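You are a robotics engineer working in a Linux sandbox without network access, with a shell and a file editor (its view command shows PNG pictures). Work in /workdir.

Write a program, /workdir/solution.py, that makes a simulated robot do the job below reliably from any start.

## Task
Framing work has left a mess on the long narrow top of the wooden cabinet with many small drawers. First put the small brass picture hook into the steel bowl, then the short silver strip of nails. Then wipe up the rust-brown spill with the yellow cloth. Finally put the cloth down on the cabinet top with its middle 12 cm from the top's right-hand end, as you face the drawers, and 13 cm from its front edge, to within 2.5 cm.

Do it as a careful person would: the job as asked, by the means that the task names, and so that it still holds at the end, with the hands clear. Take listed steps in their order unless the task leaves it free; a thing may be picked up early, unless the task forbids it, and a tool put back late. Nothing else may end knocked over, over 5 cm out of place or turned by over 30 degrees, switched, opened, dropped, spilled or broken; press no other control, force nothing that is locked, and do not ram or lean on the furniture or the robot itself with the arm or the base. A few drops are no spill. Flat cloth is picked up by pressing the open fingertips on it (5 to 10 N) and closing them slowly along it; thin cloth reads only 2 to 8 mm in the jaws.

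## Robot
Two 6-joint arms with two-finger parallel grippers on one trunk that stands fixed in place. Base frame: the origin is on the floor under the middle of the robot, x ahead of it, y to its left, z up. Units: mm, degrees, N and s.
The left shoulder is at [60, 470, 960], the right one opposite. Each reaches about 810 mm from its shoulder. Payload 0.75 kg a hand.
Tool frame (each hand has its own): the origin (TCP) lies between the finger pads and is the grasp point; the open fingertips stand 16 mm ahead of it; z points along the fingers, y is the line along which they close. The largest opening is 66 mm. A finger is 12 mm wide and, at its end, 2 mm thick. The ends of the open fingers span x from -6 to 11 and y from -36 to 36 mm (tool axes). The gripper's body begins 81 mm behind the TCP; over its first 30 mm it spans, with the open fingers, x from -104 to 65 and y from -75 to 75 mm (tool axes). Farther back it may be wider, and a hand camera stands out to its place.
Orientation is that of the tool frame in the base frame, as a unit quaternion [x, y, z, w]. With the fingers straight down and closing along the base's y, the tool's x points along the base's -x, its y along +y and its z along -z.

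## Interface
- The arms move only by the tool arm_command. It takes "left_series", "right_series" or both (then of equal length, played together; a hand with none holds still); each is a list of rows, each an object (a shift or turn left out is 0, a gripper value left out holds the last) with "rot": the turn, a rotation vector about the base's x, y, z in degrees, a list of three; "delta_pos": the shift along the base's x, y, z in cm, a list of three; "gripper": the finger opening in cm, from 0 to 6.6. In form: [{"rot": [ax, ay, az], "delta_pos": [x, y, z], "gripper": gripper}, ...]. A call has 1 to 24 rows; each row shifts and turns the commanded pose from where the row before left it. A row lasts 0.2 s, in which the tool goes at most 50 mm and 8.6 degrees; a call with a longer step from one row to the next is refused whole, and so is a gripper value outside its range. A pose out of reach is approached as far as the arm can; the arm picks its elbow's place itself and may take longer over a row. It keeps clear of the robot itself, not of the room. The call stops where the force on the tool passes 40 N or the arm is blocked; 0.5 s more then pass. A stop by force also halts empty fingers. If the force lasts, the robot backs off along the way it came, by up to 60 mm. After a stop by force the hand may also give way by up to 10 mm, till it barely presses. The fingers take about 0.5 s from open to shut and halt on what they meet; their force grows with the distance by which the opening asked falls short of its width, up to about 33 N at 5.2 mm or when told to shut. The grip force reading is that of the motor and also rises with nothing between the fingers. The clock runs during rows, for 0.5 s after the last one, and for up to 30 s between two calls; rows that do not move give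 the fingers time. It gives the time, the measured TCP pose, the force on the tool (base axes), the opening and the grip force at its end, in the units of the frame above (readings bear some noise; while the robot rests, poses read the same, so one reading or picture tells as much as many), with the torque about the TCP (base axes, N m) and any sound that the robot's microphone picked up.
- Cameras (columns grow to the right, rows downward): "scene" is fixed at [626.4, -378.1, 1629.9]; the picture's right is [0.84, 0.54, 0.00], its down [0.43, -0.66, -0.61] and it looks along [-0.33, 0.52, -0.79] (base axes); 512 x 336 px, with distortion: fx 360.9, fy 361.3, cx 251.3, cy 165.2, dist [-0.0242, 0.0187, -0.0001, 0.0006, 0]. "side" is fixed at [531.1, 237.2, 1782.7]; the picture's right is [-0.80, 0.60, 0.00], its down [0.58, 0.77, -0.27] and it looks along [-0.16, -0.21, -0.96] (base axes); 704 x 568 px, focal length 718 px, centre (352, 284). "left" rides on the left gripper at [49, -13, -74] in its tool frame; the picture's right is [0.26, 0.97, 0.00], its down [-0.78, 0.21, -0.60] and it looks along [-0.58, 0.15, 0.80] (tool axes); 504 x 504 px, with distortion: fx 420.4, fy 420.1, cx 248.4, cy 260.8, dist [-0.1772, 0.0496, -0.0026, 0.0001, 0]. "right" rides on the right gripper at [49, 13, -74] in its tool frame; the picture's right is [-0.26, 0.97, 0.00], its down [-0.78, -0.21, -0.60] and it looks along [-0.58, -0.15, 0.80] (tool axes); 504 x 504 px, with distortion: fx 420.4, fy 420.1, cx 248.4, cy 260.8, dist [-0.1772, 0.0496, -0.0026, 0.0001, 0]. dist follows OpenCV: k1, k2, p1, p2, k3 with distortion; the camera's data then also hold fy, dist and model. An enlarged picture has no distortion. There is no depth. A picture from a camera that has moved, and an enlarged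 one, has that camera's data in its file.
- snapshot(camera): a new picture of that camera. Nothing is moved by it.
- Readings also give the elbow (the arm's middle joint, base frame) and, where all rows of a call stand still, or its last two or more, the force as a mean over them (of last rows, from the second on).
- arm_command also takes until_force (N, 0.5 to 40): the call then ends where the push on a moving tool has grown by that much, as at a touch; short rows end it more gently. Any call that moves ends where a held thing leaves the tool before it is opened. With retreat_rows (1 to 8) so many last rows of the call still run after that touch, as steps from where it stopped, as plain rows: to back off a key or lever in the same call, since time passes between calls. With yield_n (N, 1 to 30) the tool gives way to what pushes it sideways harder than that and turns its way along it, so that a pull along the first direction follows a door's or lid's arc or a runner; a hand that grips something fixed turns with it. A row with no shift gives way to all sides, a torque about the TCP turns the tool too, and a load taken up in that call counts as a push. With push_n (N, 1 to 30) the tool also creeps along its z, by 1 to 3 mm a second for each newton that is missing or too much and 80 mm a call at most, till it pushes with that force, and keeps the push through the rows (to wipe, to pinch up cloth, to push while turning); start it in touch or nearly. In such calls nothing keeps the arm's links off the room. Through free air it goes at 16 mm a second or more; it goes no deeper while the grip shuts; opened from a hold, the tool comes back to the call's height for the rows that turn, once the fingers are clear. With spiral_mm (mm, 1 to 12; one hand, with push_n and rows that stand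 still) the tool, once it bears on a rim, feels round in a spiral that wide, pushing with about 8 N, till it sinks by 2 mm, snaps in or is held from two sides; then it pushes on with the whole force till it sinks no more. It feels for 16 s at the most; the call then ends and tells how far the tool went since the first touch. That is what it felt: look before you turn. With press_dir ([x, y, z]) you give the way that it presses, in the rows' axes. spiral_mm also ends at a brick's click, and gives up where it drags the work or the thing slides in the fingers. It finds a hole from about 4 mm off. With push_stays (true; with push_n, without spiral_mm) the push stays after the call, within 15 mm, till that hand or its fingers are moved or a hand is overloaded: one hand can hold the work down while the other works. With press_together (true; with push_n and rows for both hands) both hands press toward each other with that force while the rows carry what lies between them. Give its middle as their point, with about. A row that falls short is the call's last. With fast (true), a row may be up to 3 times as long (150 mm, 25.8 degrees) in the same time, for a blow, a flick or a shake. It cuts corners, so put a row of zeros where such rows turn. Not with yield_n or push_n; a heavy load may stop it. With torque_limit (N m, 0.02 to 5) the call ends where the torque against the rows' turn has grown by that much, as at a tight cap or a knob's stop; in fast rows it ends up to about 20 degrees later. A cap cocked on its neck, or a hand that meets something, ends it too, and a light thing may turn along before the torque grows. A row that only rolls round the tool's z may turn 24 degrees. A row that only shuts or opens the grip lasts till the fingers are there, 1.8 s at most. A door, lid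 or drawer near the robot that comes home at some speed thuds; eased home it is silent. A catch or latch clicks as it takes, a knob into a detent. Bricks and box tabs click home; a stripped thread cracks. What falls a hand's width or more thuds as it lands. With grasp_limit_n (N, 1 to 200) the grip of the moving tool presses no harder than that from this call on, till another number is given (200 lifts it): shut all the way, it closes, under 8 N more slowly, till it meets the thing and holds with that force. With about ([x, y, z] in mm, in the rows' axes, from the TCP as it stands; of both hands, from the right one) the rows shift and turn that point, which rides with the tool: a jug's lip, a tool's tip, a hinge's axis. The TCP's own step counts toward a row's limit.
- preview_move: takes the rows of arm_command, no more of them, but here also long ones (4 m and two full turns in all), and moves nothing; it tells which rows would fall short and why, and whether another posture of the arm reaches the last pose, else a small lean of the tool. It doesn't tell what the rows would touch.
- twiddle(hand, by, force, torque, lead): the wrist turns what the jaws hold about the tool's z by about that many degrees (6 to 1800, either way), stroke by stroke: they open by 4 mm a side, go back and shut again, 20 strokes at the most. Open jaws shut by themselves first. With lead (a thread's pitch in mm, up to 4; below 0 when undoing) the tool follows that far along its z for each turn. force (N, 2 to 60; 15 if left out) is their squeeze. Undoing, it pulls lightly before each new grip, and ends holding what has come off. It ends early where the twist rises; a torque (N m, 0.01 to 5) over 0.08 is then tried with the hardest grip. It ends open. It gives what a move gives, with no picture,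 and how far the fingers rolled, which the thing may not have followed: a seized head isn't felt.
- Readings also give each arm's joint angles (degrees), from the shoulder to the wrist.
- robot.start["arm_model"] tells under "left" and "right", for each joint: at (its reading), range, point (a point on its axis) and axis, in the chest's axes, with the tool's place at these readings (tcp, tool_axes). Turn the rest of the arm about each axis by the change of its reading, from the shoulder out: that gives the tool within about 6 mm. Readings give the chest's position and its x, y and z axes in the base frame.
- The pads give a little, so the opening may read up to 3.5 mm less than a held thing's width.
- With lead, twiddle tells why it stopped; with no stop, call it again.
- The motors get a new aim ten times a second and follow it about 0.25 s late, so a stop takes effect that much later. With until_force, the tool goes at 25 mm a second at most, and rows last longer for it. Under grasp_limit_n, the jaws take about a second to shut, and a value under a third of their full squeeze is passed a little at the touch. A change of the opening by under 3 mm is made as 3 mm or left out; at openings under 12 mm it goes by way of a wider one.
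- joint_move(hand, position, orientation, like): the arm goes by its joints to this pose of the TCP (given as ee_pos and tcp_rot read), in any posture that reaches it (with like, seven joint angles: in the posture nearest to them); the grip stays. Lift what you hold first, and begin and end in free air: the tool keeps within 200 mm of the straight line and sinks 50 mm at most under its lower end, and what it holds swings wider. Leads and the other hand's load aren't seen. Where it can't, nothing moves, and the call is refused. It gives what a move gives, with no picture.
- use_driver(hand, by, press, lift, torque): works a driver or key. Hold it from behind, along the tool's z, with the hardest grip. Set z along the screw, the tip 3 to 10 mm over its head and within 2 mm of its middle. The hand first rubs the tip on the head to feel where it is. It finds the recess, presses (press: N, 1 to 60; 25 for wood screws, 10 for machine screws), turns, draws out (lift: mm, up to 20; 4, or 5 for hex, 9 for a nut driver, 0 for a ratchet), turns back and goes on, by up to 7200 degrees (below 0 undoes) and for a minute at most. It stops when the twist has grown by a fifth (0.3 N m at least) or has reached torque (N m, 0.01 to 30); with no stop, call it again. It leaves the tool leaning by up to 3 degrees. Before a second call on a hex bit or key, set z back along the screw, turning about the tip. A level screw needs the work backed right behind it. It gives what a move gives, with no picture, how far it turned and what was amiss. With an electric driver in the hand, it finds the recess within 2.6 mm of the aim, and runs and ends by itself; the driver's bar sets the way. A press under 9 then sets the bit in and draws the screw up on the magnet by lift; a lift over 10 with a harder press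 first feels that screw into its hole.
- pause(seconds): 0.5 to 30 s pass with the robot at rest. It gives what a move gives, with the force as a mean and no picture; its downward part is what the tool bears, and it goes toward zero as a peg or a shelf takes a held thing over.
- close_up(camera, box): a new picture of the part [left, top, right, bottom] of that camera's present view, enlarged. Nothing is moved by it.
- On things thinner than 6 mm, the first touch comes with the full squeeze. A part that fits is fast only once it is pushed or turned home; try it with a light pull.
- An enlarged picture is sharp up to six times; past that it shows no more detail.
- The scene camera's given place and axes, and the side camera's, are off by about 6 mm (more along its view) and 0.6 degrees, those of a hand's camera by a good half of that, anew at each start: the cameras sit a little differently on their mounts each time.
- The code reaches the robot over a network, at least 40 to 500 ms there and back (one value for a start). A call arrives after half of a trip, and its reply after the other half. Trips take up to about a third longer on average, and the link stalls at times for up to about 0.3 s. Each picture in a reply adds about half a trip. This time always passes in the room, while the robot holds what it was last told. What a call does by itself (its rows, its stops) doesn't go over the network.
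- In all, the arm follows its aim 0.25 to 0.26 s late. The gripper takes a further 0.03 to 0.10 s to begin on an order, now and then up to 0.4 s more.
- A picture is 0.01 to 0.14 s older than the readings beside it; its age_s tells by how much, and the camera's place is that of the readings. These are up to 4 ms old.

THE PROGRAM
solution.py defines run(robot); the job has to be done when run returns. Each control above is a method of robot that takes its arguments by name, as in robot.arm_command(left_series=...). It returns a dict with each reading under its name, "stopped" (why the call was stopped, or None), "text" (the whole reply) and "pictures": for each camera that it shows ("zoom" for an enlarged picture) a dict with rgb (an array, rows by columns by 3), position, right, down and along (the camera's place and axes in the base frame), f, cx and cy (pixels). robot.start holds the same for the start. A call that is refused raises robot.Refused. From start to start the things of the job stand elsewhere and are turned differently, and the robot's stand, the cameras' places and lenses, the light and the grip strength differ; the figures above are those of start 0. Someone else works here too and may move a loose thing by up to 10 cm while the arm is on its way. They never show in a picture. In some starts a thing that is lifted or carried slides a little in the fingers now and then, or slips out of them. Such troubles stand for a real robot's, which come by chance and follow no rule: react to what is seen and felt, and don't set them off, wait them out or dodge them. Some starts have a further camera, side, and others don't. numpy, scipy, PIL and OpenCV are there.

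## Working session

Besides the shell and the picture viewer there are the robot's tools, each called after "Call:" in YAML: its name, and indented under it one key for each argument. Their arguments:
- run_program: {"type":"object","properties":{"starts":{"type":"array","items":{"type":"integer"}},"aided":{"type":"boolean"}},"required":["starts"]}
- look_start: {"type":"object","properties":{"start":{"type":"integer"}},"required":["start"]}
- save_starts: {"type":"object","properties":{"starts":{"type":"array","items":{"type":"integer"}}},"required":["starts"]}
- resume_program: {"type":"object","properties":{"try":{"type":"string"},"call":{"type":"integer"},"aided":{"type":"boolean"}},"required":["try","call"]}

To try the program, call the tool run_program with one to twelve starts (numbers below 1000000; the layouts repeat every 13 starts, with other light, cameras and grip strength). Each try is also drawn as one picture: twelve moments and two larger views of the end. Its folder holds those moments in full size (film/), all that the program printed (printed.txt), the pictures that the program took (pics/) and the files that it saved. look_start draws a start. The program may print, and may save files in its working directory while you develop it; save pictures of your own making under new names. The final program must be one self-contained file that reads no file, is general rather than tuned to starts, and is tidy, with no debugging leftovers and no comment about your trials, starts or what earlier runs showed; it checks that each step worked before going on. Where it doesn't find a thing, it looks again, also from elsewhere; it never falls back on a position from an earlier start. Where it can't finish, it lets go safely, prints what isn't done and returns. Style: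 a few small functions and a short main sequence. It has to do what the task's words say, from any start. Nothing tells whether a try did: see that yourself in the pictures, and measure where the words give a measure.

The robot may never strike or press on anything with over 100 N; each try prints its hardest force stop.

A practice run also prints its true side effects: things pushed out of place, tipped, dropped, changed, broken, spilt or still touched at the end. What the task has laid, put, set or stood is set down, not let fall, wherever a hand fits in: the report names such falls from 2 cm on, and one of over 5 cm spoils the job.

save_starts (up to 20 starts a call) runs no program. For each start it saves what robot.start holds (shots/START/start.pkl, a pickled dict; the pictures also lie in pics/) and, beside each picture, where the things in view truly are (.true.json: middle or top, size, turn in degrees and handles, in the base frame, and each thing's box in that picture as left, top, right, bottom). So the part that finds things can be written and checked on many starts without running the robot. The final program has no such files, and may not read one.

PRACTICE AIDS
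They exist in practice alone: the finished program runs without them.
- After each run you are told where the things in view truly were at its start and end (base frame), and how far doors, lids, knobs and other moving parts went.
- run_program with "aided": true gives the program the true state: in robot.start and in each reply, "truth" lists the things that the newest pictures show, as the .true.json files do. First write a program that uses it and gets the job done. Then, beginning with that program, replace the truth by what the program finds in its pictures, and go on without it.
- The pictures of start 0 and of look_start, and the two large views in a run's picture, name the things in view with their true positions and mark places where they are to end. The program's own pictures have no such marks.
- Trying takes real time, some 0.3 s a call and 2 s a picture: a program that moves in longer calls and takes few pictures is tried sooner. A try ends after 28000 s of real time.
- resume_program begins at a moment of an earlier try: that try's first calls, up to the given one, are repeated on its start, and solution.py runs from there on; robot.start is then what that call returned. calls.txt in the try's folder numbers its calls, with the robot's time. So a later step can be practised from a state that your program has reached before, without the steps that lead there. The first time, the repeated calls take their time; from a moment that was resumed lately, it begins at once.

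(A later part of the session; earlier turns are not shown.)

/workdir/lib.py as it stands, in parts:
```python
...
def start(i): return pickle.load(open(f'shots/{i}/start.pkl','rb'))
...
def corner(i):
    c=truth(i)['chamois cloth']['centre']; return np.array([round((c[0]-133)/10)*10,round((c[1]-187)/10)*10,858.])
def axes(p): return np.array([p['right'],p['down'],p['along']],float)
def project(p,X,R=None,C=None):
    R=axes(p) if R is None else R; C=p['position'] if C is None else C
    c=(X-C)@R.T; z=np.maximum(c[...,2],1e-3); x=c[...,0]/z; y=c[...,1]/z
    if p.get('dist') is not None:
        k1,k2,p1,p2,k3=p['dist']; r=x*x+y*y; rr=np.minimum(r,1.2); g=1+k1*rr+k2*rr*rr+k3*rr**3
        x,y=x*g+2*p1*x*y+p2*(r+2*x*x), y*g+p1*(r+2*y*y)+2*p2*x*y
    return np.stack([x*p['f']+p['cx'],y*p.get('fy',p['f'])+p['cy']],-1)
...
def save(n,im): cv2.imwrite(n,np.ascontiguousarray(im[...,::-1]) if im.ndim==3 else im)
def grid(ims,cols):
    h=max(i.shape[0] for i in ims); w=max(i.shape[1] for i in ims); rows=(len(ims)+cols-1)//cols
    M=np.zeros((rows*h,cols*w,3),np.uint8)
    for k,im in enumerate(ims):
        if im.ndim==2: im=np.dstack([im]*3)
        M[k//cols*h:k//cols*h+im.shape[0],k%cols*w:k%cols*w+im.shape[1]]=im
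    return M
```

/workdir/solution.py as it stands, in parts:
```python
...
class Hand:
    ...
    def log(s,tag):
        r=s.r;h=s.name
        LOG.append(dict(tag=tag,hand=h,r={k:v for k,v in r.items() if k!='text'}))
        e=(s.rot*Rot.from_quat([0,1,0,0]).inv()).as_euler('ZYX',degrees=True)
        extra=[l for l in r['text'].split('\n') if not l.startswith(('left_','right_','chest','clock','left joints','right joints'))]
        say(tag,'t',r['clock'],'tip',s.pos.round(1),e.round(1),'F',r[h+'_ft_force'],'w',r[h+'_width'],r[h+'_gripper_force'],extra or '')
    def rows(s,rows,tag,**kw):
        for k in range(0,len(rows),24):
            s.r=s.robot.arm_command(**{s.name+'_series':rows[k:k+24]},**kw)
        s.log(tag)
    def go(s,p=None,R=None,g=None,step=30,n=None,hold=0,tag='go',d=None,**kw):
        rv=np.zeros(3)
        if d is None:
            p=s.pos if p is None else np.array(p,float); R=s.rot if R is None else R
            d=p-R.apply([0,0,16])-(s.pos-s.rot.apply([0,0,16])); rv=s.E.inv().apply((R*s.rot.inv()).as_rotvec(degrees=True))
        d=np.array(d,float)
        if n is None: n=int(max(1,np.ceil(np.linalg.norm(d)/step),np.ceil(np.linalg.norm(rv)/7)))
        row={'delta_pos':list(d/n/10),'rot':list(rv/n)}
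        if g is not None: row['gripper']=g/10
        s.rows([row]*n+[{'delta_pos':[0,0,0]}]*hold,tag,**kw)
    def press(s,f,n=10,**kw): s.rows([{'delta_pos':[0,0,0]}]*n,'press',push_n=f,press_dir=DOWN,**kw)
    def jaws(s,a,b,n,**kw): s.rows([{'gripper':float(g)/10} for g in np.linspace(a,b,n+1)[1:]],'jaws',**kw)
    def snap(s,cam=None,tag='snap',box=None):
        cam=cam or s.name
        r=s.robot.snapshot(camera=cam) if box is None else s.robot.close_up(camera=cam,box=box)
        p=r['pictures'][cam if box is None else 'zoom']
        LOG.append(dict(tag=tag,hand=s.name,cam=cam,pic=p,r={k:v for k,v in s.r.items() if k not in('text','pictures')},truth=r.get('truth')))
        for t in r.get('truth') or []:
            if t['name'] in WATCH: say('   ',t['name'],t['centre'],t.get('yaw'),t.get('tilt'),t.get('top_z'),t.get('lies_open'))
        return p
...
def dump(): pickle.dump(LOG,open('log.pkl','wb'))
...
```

View /workdir/v/a.png

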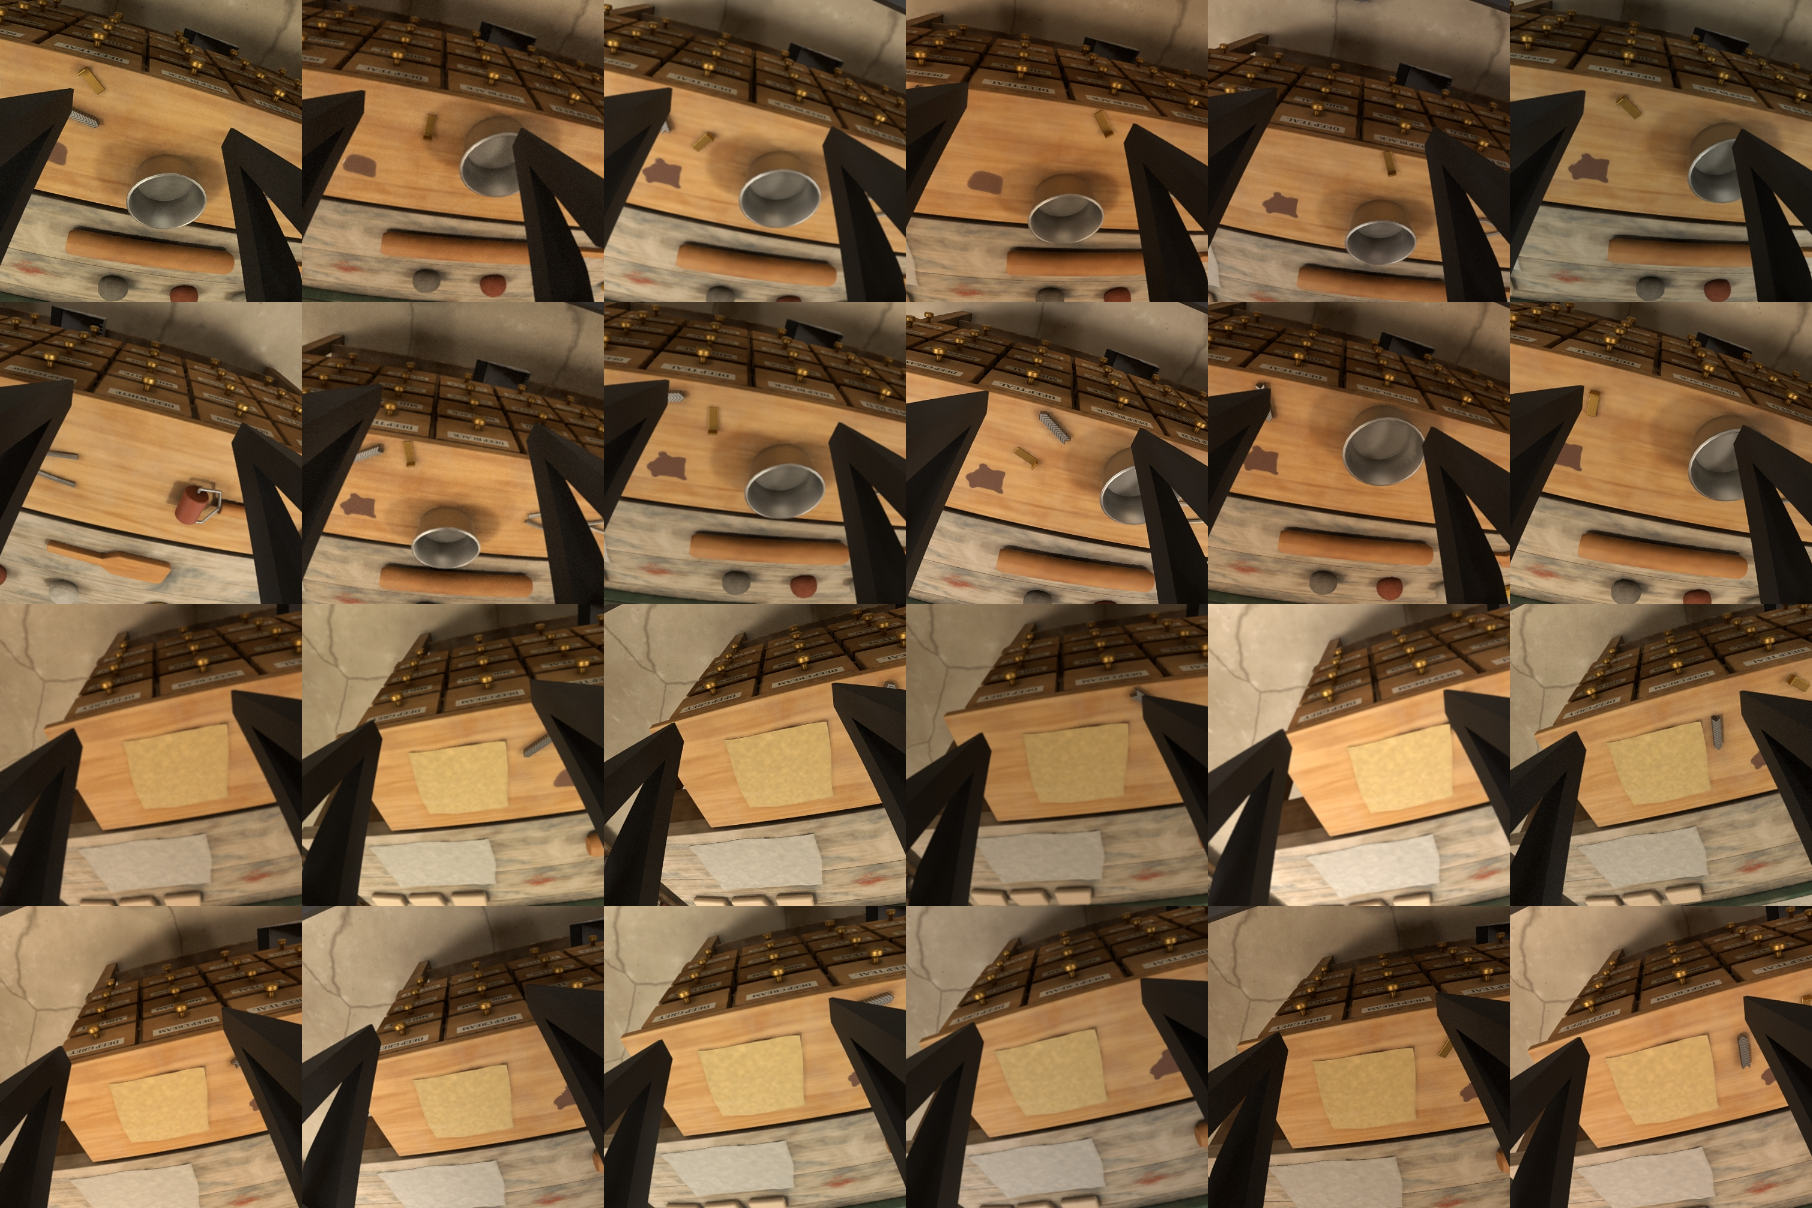

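```bash
cd /workdir && mkdir -p dev && cat > dev/p1.py <<'EOF'
"""Puts a picture hook and a strip of nails into a bowl, wipes up a spill and lays the cloth down.

Lengths are in mm and angles in degrees. Places are in the base frame unless they are
(u, v) on the cabinet top: u from its front edge, v from its right-hand end.
"""
from collections import namedtuple
from itertools import product

import cv2
import numpy as np
from scipy.optimize import least_squares
from scipy.spatial.transform import Rotation as Rot

SHOULDERS = {"left": np.array([60, 470, 960]), "right": np.array([60, -470, 960])}
UP = np.array([0.0, 0.0, 1.0])
SAFE = 100                      # height of the fingertips that clears all on the top
WOOD = (0.31, 0.51, 4.8)        # log(R/G), log(G/B), log(G) under average light


class Unfinished(Exception):
    """A step that could not be done."""


def heading(yaw):
    return np.array([np.cos(np.radians(yaw)), np.sin(np.radians(yaw)), 0.0])


def tool_turn(angles):
    """The tool's orientation for (yaw, lean, side); all zero is straight down, camera to the robot."""
    return Rot.from_euler("ZYX", np.multiply(angles, [1, -1, 1]), degrees=True) * Rot.from_quat([0, 1, 0, 0])


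def disc(size):
    return cv2.getStructuringElement(cv2.MORPH_ELLIPSE, (size, size))


def largest_outline(mask, thinnest):
    mask = cv2.morphologyEx(mask.astype(np.uint8), cv2.MORPH_OPEN, disc(thinnest))
    outlines = cv2.findContours(mask, cv2.RETR_EXTERNAL, cv2.CHAIN_APPROX_NONE)[0]
    return max(outlines, key=cv2.contourArea, default=None)


# ---------------------------------------------------------------- seeing

class Top:
    """The cabinet top: its front right corner, its turn and its depth."""

    def __init__(self, x, y, z, yaw, depth):
        self.corner, self.z, self.yaw, self.depth = np.array([x, y, z]), z, yaw, depth
        self.axes = np.array([heading(yaw), heading(yaw + 90), UP])

    def at(self, u, v, height=0.0):
        return self.corner + np.stack(np.broadcast_arrays(u, v, height), -1) @ self.axes

    def local(self, places):
        return (places - self.corner) @ self.axes.T


class View:
    """One picture as log(R/G), log(G/B) and log(G), less the wood's, with its camera's place."""

    def __init__(self, picture, pivot, error, wood):
        logs = np.log(cv2.GaussianBlur(picture["rgb"].astype(np.float32), (0, 0), 1) + 2)
        colour = np.dstack([logs[..., 0] - logs[..., 1], logs[..., 1] - logs[..., 2], logs[..., 1]])
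        for _ in range(5):
            alike = colour[(abs(colour - wood) < (0.06, 0.09, 0.7)).all(-1)]
            wood = np.median(alike, 0) if len(alike) > 5000 else wood
        self.wood, self.colour = wood, colour - np.float32(wood)
        self.focal = np.array([picture["f"], picture.get("fy", picture["f"])])
        self.centre = np.array([picture["cx"], picture["cy"]])
        self.dist = np.array(picture.get("dist", np.zeros(5)), float)
        self.given = np.array([picture[key] for key in ("position", "right", "down", "along")], float)
        self.pivot = self.given[0] if pivot is None else pivot
        self.correct(error)

    def correct(self, error):
        """Shifts the camera by error[:3] and turns it by error[3:] about the pivot."""
        turn = Rot.from_rotvec(error[3:], degrees=True)
        self.place = self.pivot + error[:3] + turn.apply(self.given[0] - self.pivot)
        self.axes = turn.apply(self.given[1:])

    def rays(self, pixels):
        """Unit directions in the camera's own axes."""
        flat = ((np.array(pixels, float) - self.centre) / self.focal).reshape(-1, 1, 2)
        flat = cv2.undistortPointsIter(flat, np.eye(3), self.dist, None, None, (3, 30, 1e-6))[:, 0]
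        rays = np.c_[flat, np.ones(len(flat))]
        return rays / np.linalg.norm(rays, axis=1)[:, None]

    def pixels(self, places):
        seen = (places - self.place) @ self.axes.T
        x, y = np.moveaxis(seen[..., :2] / np.maximum(seen[..., 2:], 1e-3), -1, 0)
        k1, k2, p1, p2, k3 = self.dist
        r = np.minimum(x * x + y * y, 1.2)
        gain = 1 + r * (k1 + r * (k2 + r * k3))
        bent = [x * gain + 2 * p1 * x * y + p2 * (r + 2 * x * x), y * gain + 2 * p2 * x * y + p1 * (r + 2 * y * y)]
        return np.stack(bent, -1) * self.focal + self.centre


def top_edges(view):
    """Rays to the top's front edge, back edge and right-hand end, as far as they show."""
    a, b, light = np.moveaxis(view.colour, -1, 0)
    outline = largest_outline((a > -0.1) & (b > -0.17) & (b < 0.3) & (light > -0.45) | is_cloth(a, b, light), 7)
    if outline is None:
        return [np.zeros((0, 3))] * 3
    pixels = outline[:, 0]
    rays = view.rays(pixels)
    down = rays @ view.axes
    level = np.float32(1000 * down[:, :2] / np.maximum(-down[:, 2:], 0.1))
    hull = cv2.convexHull(level)
    good = np.array([cv2.pointPolygonTest(hull, tuple(map(float, p)), True) < 15 for p in level])
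    good &= ((pixels > 3) & (pixels < np.subtract(a.shape[::-1], 4))).all(1)
    run = np.roll(level, -8, 0) - np.roll(level, 8, 0)
    run /= np.linalg.norm(run, axis=1)[:, None] + 1e-9
    return [rays[good & (run @ way > 0.9)] for way in ((0, -1), (0, 1), (1, 0))]


def is_cloth(a, b, light):
    return (a < -0.065) & (b > -0.08) & (b < 0.25) & (light > -0.5)


def survey(cameras):
    """Fits the top, and each camera's error of place and turn, to the edges that all cameras see."""
    views = [camera.look() for camera in cameras]
    edges = [top_edges(view) for view in views]
    doubt = np.concatenate([camera.doubt for camera in cameras])

    def misses(x, cap):
        top = Top(*x[:5])
        lines = [(top.corner, top.axes[1]), (top.at(top.depth, 0), top.axes[1]), (top.corner, top.axes[0])]
        result = [x[5:] / doubt]
        for view, seen, error in zip(views, edges, x[5:].reshape(-1, 6)):
            view.correct(error)
            for rays, (point, way) in zip(seen, lines):
                normal = view.axes @ np.cross(point - view.place, way)
                miss = view.focal[0] * rays @ normal / np.linalg.norm(normal)
                result.append(0.2 * np.sign(miss) * cap * np.sqrt(np.log1p((miss / cap) ** 2)))
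        return np.concatenate(result)

    x = np.r_[400, -300, 800, 0, 300, np.zeros(len(doubt))]
    for cap in (50, 10, 3, 1.5):
        x = least_squares(misses, x, args=(cap,), x_scale="jac").x
    for camera, error in zip(cameras, x[5:].reshape(-1, 6)):
        camera.error = error
    return Top(*x[:5])


class Camera:
    doubt = (4, 4, 4, 0.4, 0.4, 0.4)

    def __init__(self, robot, name):
        self.robot, self.name, self.error, self.wood = robot, name, np.zeros(6), WOOD

    def look(self, pivot=None):
        view = View(self.robot.snapshot(camera=self.name)["pictures"][self.name], pivot, self.error, self.wood)
        self.wood = view.wood
        return view


# ---------------------------------------------------------------- moving

class Hand(Camera):
    """An arm, steered by the point between its fingertips, and the camera that rides on it."""
    doubt = (4, 4, 3, 3, 3, 3)

    def __init__(self, robot, name):
        super().__init__(robot, name)
        self.reading, self.shoulder, self.tip = robot.start, SHOULDERS[name], np.array([0.0, 0.0, 16.0])

    def read(self, what):
        return np.array(self.reading[f"{self.name}_{what}"], float)

    @property
    def turn(self):
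        return Rot.from_rotvec(self.error[3:], degrees=True) * Rot.from_quat(self.read("tcp_rot"))

    @property
    def angles(self):
        return (self.turn * tool_turn((0, 0, 0)).inv()).as_euler("ZYX", degrees=True) * [1, -1, 1]

    @property
    def place(self):
        return self.read("ee_pos") + self.error[:3] + self.turn.apply(self.tip)

    def look(self):
        return super().look(self.read("ee_pos"))

    def play(self, rows, push=None):
        """Runs rows, pressing down with `push` newtons if given; tells whether they ran to the end."""
        pressing = {"push_n": push, "press_dir": [0, 0, -1]} if push else {}
        for first in range(0, len(rows), 24):
            self.reading = self.robot.arm_command(**{f"{self.name}_series": rows[first:first + 24]}, **pressing)
            if self.reading["stopped"]:
                return False
        return True

    def go(self, place, angles=None, step=30):
        """Takes the fingertips straight to a place."""
        shift = place - self.place
        swing = np.zeros(3) if angles is None else angles - self.angles
        count = int(max(np.linalg.norm(shift) / step, np.linalg.norm(swing) / 7)) + 1
        share = np.linspace(0, 1, count + 1)[:, None]
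        turns = tool_turn(self.angles + share * swing)
        shifts = np.diff(share * shift - turns.apply(self.tip), axis=0)
        spins = Rot.from_rotvec(-self.error[3:], degrees=True).apply((turns[1:] * turns[:-1].inv()).as_rotvec(degrees=True))
        return self.play([{"delta_pos": list(d / 10), "rot": list(s)} for d, s in zip(shifts, spins)])

    def jaws(self, opening, rows=3, push=None):
        return self.play([{"gripper": min(float(w), 66) / 10} for w in np.linspace(max(self.read("width"), 0), opening, rows + 1)[1:]], push)
EOF
cat > dev/trace.py <<'EOF'


# ======== development tracing (not part of the program) ========
import pickle as _pickle, traceback as _tb, time as _time
_LOG=[]; _OUT=None; _main=run
np.set_printoptions(precision=1,suppress=True,linewidth=220)
def _say(*a):
    if _OUT: print(*a,file=_OUT,flush=True)
class _Proxy:
    def __init__(s,robot): s._r=robot; s.start=robot.start; s.Refused=robot.Refused; s.n=0; _LOG.append(('start',{},robot.start))
    def __getattr__(s,k):
        f=getattr(s._r,k)
        def g(**kw):
            s.n+=1; r=f(**kw); _LOG.append((k,kw,r))
            extra=[l for l in r['text'].split('\n') if not l.startswith(('left_','right_','chest','clock','left joints','right joints'))]
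            if k=='arm_command':
                h='left' if 'left_series' in kw else 'right'; rows=kw[h+'_series']; H=_HANDS.get(h)
                if H: H.reading=r
                _say(f'  #{s.n} t{r["clock"]:.1f} {h[0]} n{len(rows)} d',10*np.sum([w.get('delta_pos',[0,0,0]) for w in rows],0),'g',rows[-1].get('gripper'),'p',kw.get('push_n'),'->',H.place if H else '',H.angles if H else '','F',r[h+'_ft_force'],'w',r[h+'_width'],r['stopped'] or '',extra or '')
            else:
                _say(f'  #{s.n} {k}',kw,[(t['name'][:5],t['centre'],t.get('yaw'),t.get('tilt')) for t in r.get('truth') or [] if t['name'][:4] in('pict','nail','weig','cham')] or '')
            return r
        return g
_HANDS={}
_hi=Hand.__init__
def _hinit(self,robot,name,*a,**k): _hi(self,robot,name,*a,**k); _HANDS[name]=self
Hand.__init__=_hinit
def _fmt(x):
    if isinstance(x,Top): return f'Top({x.corner} {x.yaw:.1f} {x.depth:.1f})'
    if isinstance(x,Camera): return x.name
    if isinstance(x,np.ndarray): return str(x) if x.size<8 else f'arr{x.shape} mean {x.reshape(-1,x.shape[-1]).mean(0) if x.shape[-1]<4 else ""}'
    if isinstance(x,(float,np.floating)): return f'{x:.2f}'
    if isinstance(x,(tuple,list)): return '('+', '.join(map(_fmt,x[:8]))+')'
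    if isinstance(x,(str,int,bool,np.bool_,np.integer)) or x is None: return str(x)
    return getattr(x,'__name__',type(x).__name__)
def _wrap(name):
    f=globals()[name]
    def g(*a,**k):
        t=_time.process_time(); r=f(*a,**k); _say(name,_fmt([x for x in a if not isinstance(x,Top)]),'=>',_fmt(r),f'[{_time.process_time()-t:.1f}s]')
        if name=='survey':
            for c in a[0]: _say('   ',c.name,c.error)
        return r
    g.__name__=name; globals()[name]=g
for _n in [n for n in list(globals()) if n.startswith(('find_','survey','plan_','pick','set_','put_','pinch','wipe','lay','lies_','search','holds'))]:
    if callable(globals()[_n]): _wrap(_n)
def run(robot):
    global _OUT
    _OUT=open('out.txt','w'); del _LOG[:]
    try: _main(_Proxy(robot))
    except Exception: _say(_tb.format_exc()); print(_tb.format_exc()[-600:])
    finally: _pickle.dump(_LOG,open('log.pkl','wb'))
EOF
cat > dev/probe1.py <<'EOF'

def run(robot):
    left, right = Hand(robot,'left'), Hand(robot,'right')
    fixed=[Camera(robot,n) for n in ('scene','side') if n in robot.start['pictures']]
    right.go(np.array([330,-270,1100]),(15,8,0)); left.go(np.array([330,120,1100]),(-15,8,0))
    top=survey([left,right]+fixed)
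    print(top.corner.round(1),round(top.yaw,2),round(top.depth,1),left.error.round(1),right.error.round(1))
    left.jaws(0); left.look(); left.jaws(66)
    left.go(np.array([330,20,1080]),(-25,12,0)); left.look()
    left.go(np.array([330,230,1100]),(-15,12,0)); left.look()
    right.go(np.array([330,-130,1100]),(15,12,0)); right.look()
EOF
cat dev/p1.py dev/probe1.py dev/trace.py > solution.py
cat > dev/t_survey.py <<'EOF'
import sys; sys.path.insert(0,'.')
from lib import *
import time
exec(open('dev/p1.py').read())
np.set_printoptions(precision=1,suppress=True,linewidth=220)
class Fake:
    def __init__(s,st): s.start=st
    def snapshot(s,camera): return s.start
ims=[]
for i in range(20):
    r=Fake(start(i)); cams=[Hand(r,'left'),Hand(r,'right'),Camera(r,'scene'),Camera(r,'side')]
    if len(sys.argv)>1: cams=cams[:3]
    t=time.time(); top=survey(cams)
    print(i,top.corner-corner(i),round(top.yaw,2),round(top.depth,1),cams[0].error,cams[1].error,f'{time.time()-t:.1f}s',[[len(e) for e in top_edges(c.look())] for c in cams])
    if i in (0,3,8,10,17):
      for c in cams:
        v=c.look(); im=r.start['pictures'][c.name]['rgb'].copy()
        for e,col in zip(top_edges(v),[(255,0,0),(0,255,0),(0,0,255)]):
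            for p in v.pixels(v.place+e@v.axes*500): cv2.circle(im,tuple(p.round().astype(int)),1,col,-1)
        ims.append(cv2.resize(im,None,fx=380/im.shape[1],fy=380/im.shape[1]))
save('v/a.png',grid(ims,4))
EOF
python3 dev/t_survey.py
```

```text
0 [ 1.8  0.9 -0.6] 0.09 255.7 [-3.4 -0.   0.7 -0.7 -0.4  1.5] [-0.2 -1.9  0.4 -0.4 -1.6  0.8] 0.7s [[496, 196, 6], [425, 281, 87], [306, 321, 13], [493, 381, 146]]
1 [-3.   6.5 -6.8] -0.29 256.5 [-1.3 -0.   0.5  2.  -5.1  1.7] [ 1.8 -1.5 -0.2 -1.5  2.5  1.4] 1.5s [[240, 326, 68], [265, 308, 77], [306, 207, 50], [577, 619, 187]]
2 [ 2.8 -1.6  3.2] -0.18 258.2 [-0.  -0.   0.1 -1.4 -1.   0.6] [-2.6 -0.3  0.4  2.2  0.1 -2.3] 0.6s [[496, 335, 7], [467, 309, 54], [357, 227, 43], [312, 302, 131]]
3 [ -2.1  -3.2 -15.5] -0.02 259.8 [-4.3 -0.   0.6  1.7 -2.3 -1.6] [ 3.1 -1.   0.3 -2.6 -1.8  1.9] 0.6s [[496, 322, 9], [250, 311, 62], [290, 328, 0], [342, 298, 117]]
4 [-2.   3.7  2.8] -0.02 256.5 [-6.  -0.2  0.4 -1.3 -0.1  1.2] [ 6.1 -5.4  1.4 -5.2 -1.3 -3.3] 1.3s [[253, 341, 73], [252, 273, 95], [382, 60, 96], [392, 403, 127]]
5 [-2.5  0.7 -1.1] -0.09 256.7 [ 4.6 -0.3 -0.7  3.5  1.6 -3.4] [-2.6 -0.8  0.5 -1.9 -2.7  4.2] 1.4s [[377, 226, 104], [309, 300, 85], [348, 295, 88], [521, 555, 29]]
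6 [1.6 8.8 4.8] -0.22 255.5 [-2.6 -0.4 -0.2 -3.2  1.5 -3.2] [ 2.8 -0.1  0.3  0.8 -1.7 -3.4] 2.8s [[235, 236, 154], [253, 255, 120], [365, 249, 81], [485, 464, 105]]
7 [ 0.2 -4.7  3.7] -0.02 255.2 [ 1.1 -0.   0.1  2.4 -1.5 -2.3] [ 0.4 -1.8  0.4  1.2 -2.1 -1.6] 0.6s [[496, 326, 7], [458, 291, 64], [250, 265, 1], [464, 425, 145]]
8 [2.3 5.2 5.7] 0.32 253.7 [ 4.9 -0.  -0.2 -2.1 -1.5 -0.4] [-4.7 -0.1  0.   2.6  1.2  1.2] 1.9s [[261, 371, 124], [246, 280, 78], [395, 401, 63], [440, 429, 121]]
9 [-0.7  3.  -4.4] 0.02 259.1 [-1.8 -0.3 -0.2 -0.3  1.5 -3.6] [ 1.4 -3.4  0.9 -0.6  1.  -0.7] 1.8s [[243, 235, 123], [258, 299, 78], [342, 262, 74], [487, 535, 90]]
10 [-1.6 -0.7  0.7] -0.01 254.7 [ 3.5 -0.1  0.   1.3 -3.  -3.2] [-0.3  1.2 -1.1  0.6 -1.6  1.9] 1.1s [[386, 263, 59], [470, 305, 73], [218, 175, 91], [390, 499, 147]]
11 [-0.1  3.6  3.2] -0.24 255.6 [-7.3 -0.2  0.5 -3.3 -0.4  0.2] [ 5.6 -1.3  0.1  0.6 -1.9 -2. ] 1.5s [[239, 328, 96], [264, 329, 48], [292, 168, 86], [407, 545, 191]]
12 [-1.3  5.8 -1.6] -0.41 257.8 [ 0.3 -0.   0.1  1.6 -1.  -0.2] [-1.  -2.1  0.3 -0.5  2.5  1.8] 1.1s [[271, 331, 8], [249, 316, 58], [317, 3, 102], [444, 400, 60]]
13 [4.  0.6 1.6] -0.02 254.3 [-2.3 -0.   0.6 -0.2 -1.5  1.4] [ 1.2  1.3 -0.4 -0.3 -1.9  0.3] 0.9s [[496, 187, 7], [434, 265, 93], [304, 328, 22], [368, 499, 133]]
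14 [ 0.4 13.1 10.1] -0.22 256.3 [-9.2 -0.1  0.2 -6.  -1.8  1.7] [ 6.3 -0.9  0.7 -0.7  0.3  1.5] 1.9s [[242, 210, 75], [259, 283, 114], [87, 260, 3], [499, 384, 121]]
15 [-1.1  4.5  8.7] -0.33 253.9 [-1.2 -0.2  0.1 -1.6 -0.6  0.3] [ 2.8  1.8 -0.5  2.3  0.2 -1.7] 1.4s [[238, 337, 82], [394, 319, 63], [267, 262, 30], [434, 282, 131]]
16 [-2.9  2.4 -0.3] 0.08 255.7 [-0.6 -0.   0.4  1.9 -3.1 -1.5] [ 1.6 -1.7  0.6 -2.6 -1.8  1.8] 0.6s [[496, 334, 7], [254, 292, 74], [347, 2, 97], [345, 362, 141]]
17 [ 2.8 10.5  2.1] -0.1 255.4 [-2.7 -0.   0.3 -1.5 -0.3  1.1] [ 3.1 -2.   0.8 -4.1 -0.7 -2.7] 0.8s [[496, 331, 7], [410, 212, 182], [234, 194, 78], [412, 539, 150]]
18 [-0.1 -4.9 -6.4] 0.04 257.1 [ 1.3 -0.2 -0.3  3.4  1.4 -3. ] [-2.1 -1.3  0.2 -1.8 -2.3  4.1] 1.5s [[361, 198, 98], [308, 291, 90], [195, 171, 87], [517, 376, 55]]
19 [ -1.5  -4.4 -10.3] -0.2 259.3 [-0.2 -0.4 -0.3 -3.5  3.4 -3.6] [ 3.  -1.1  0.3  1.2 -1.2 -3.1] 1.5s [[266, 277, 101], [268, 289, 91], [348, 223, 77], [382, 424, 123]]
```

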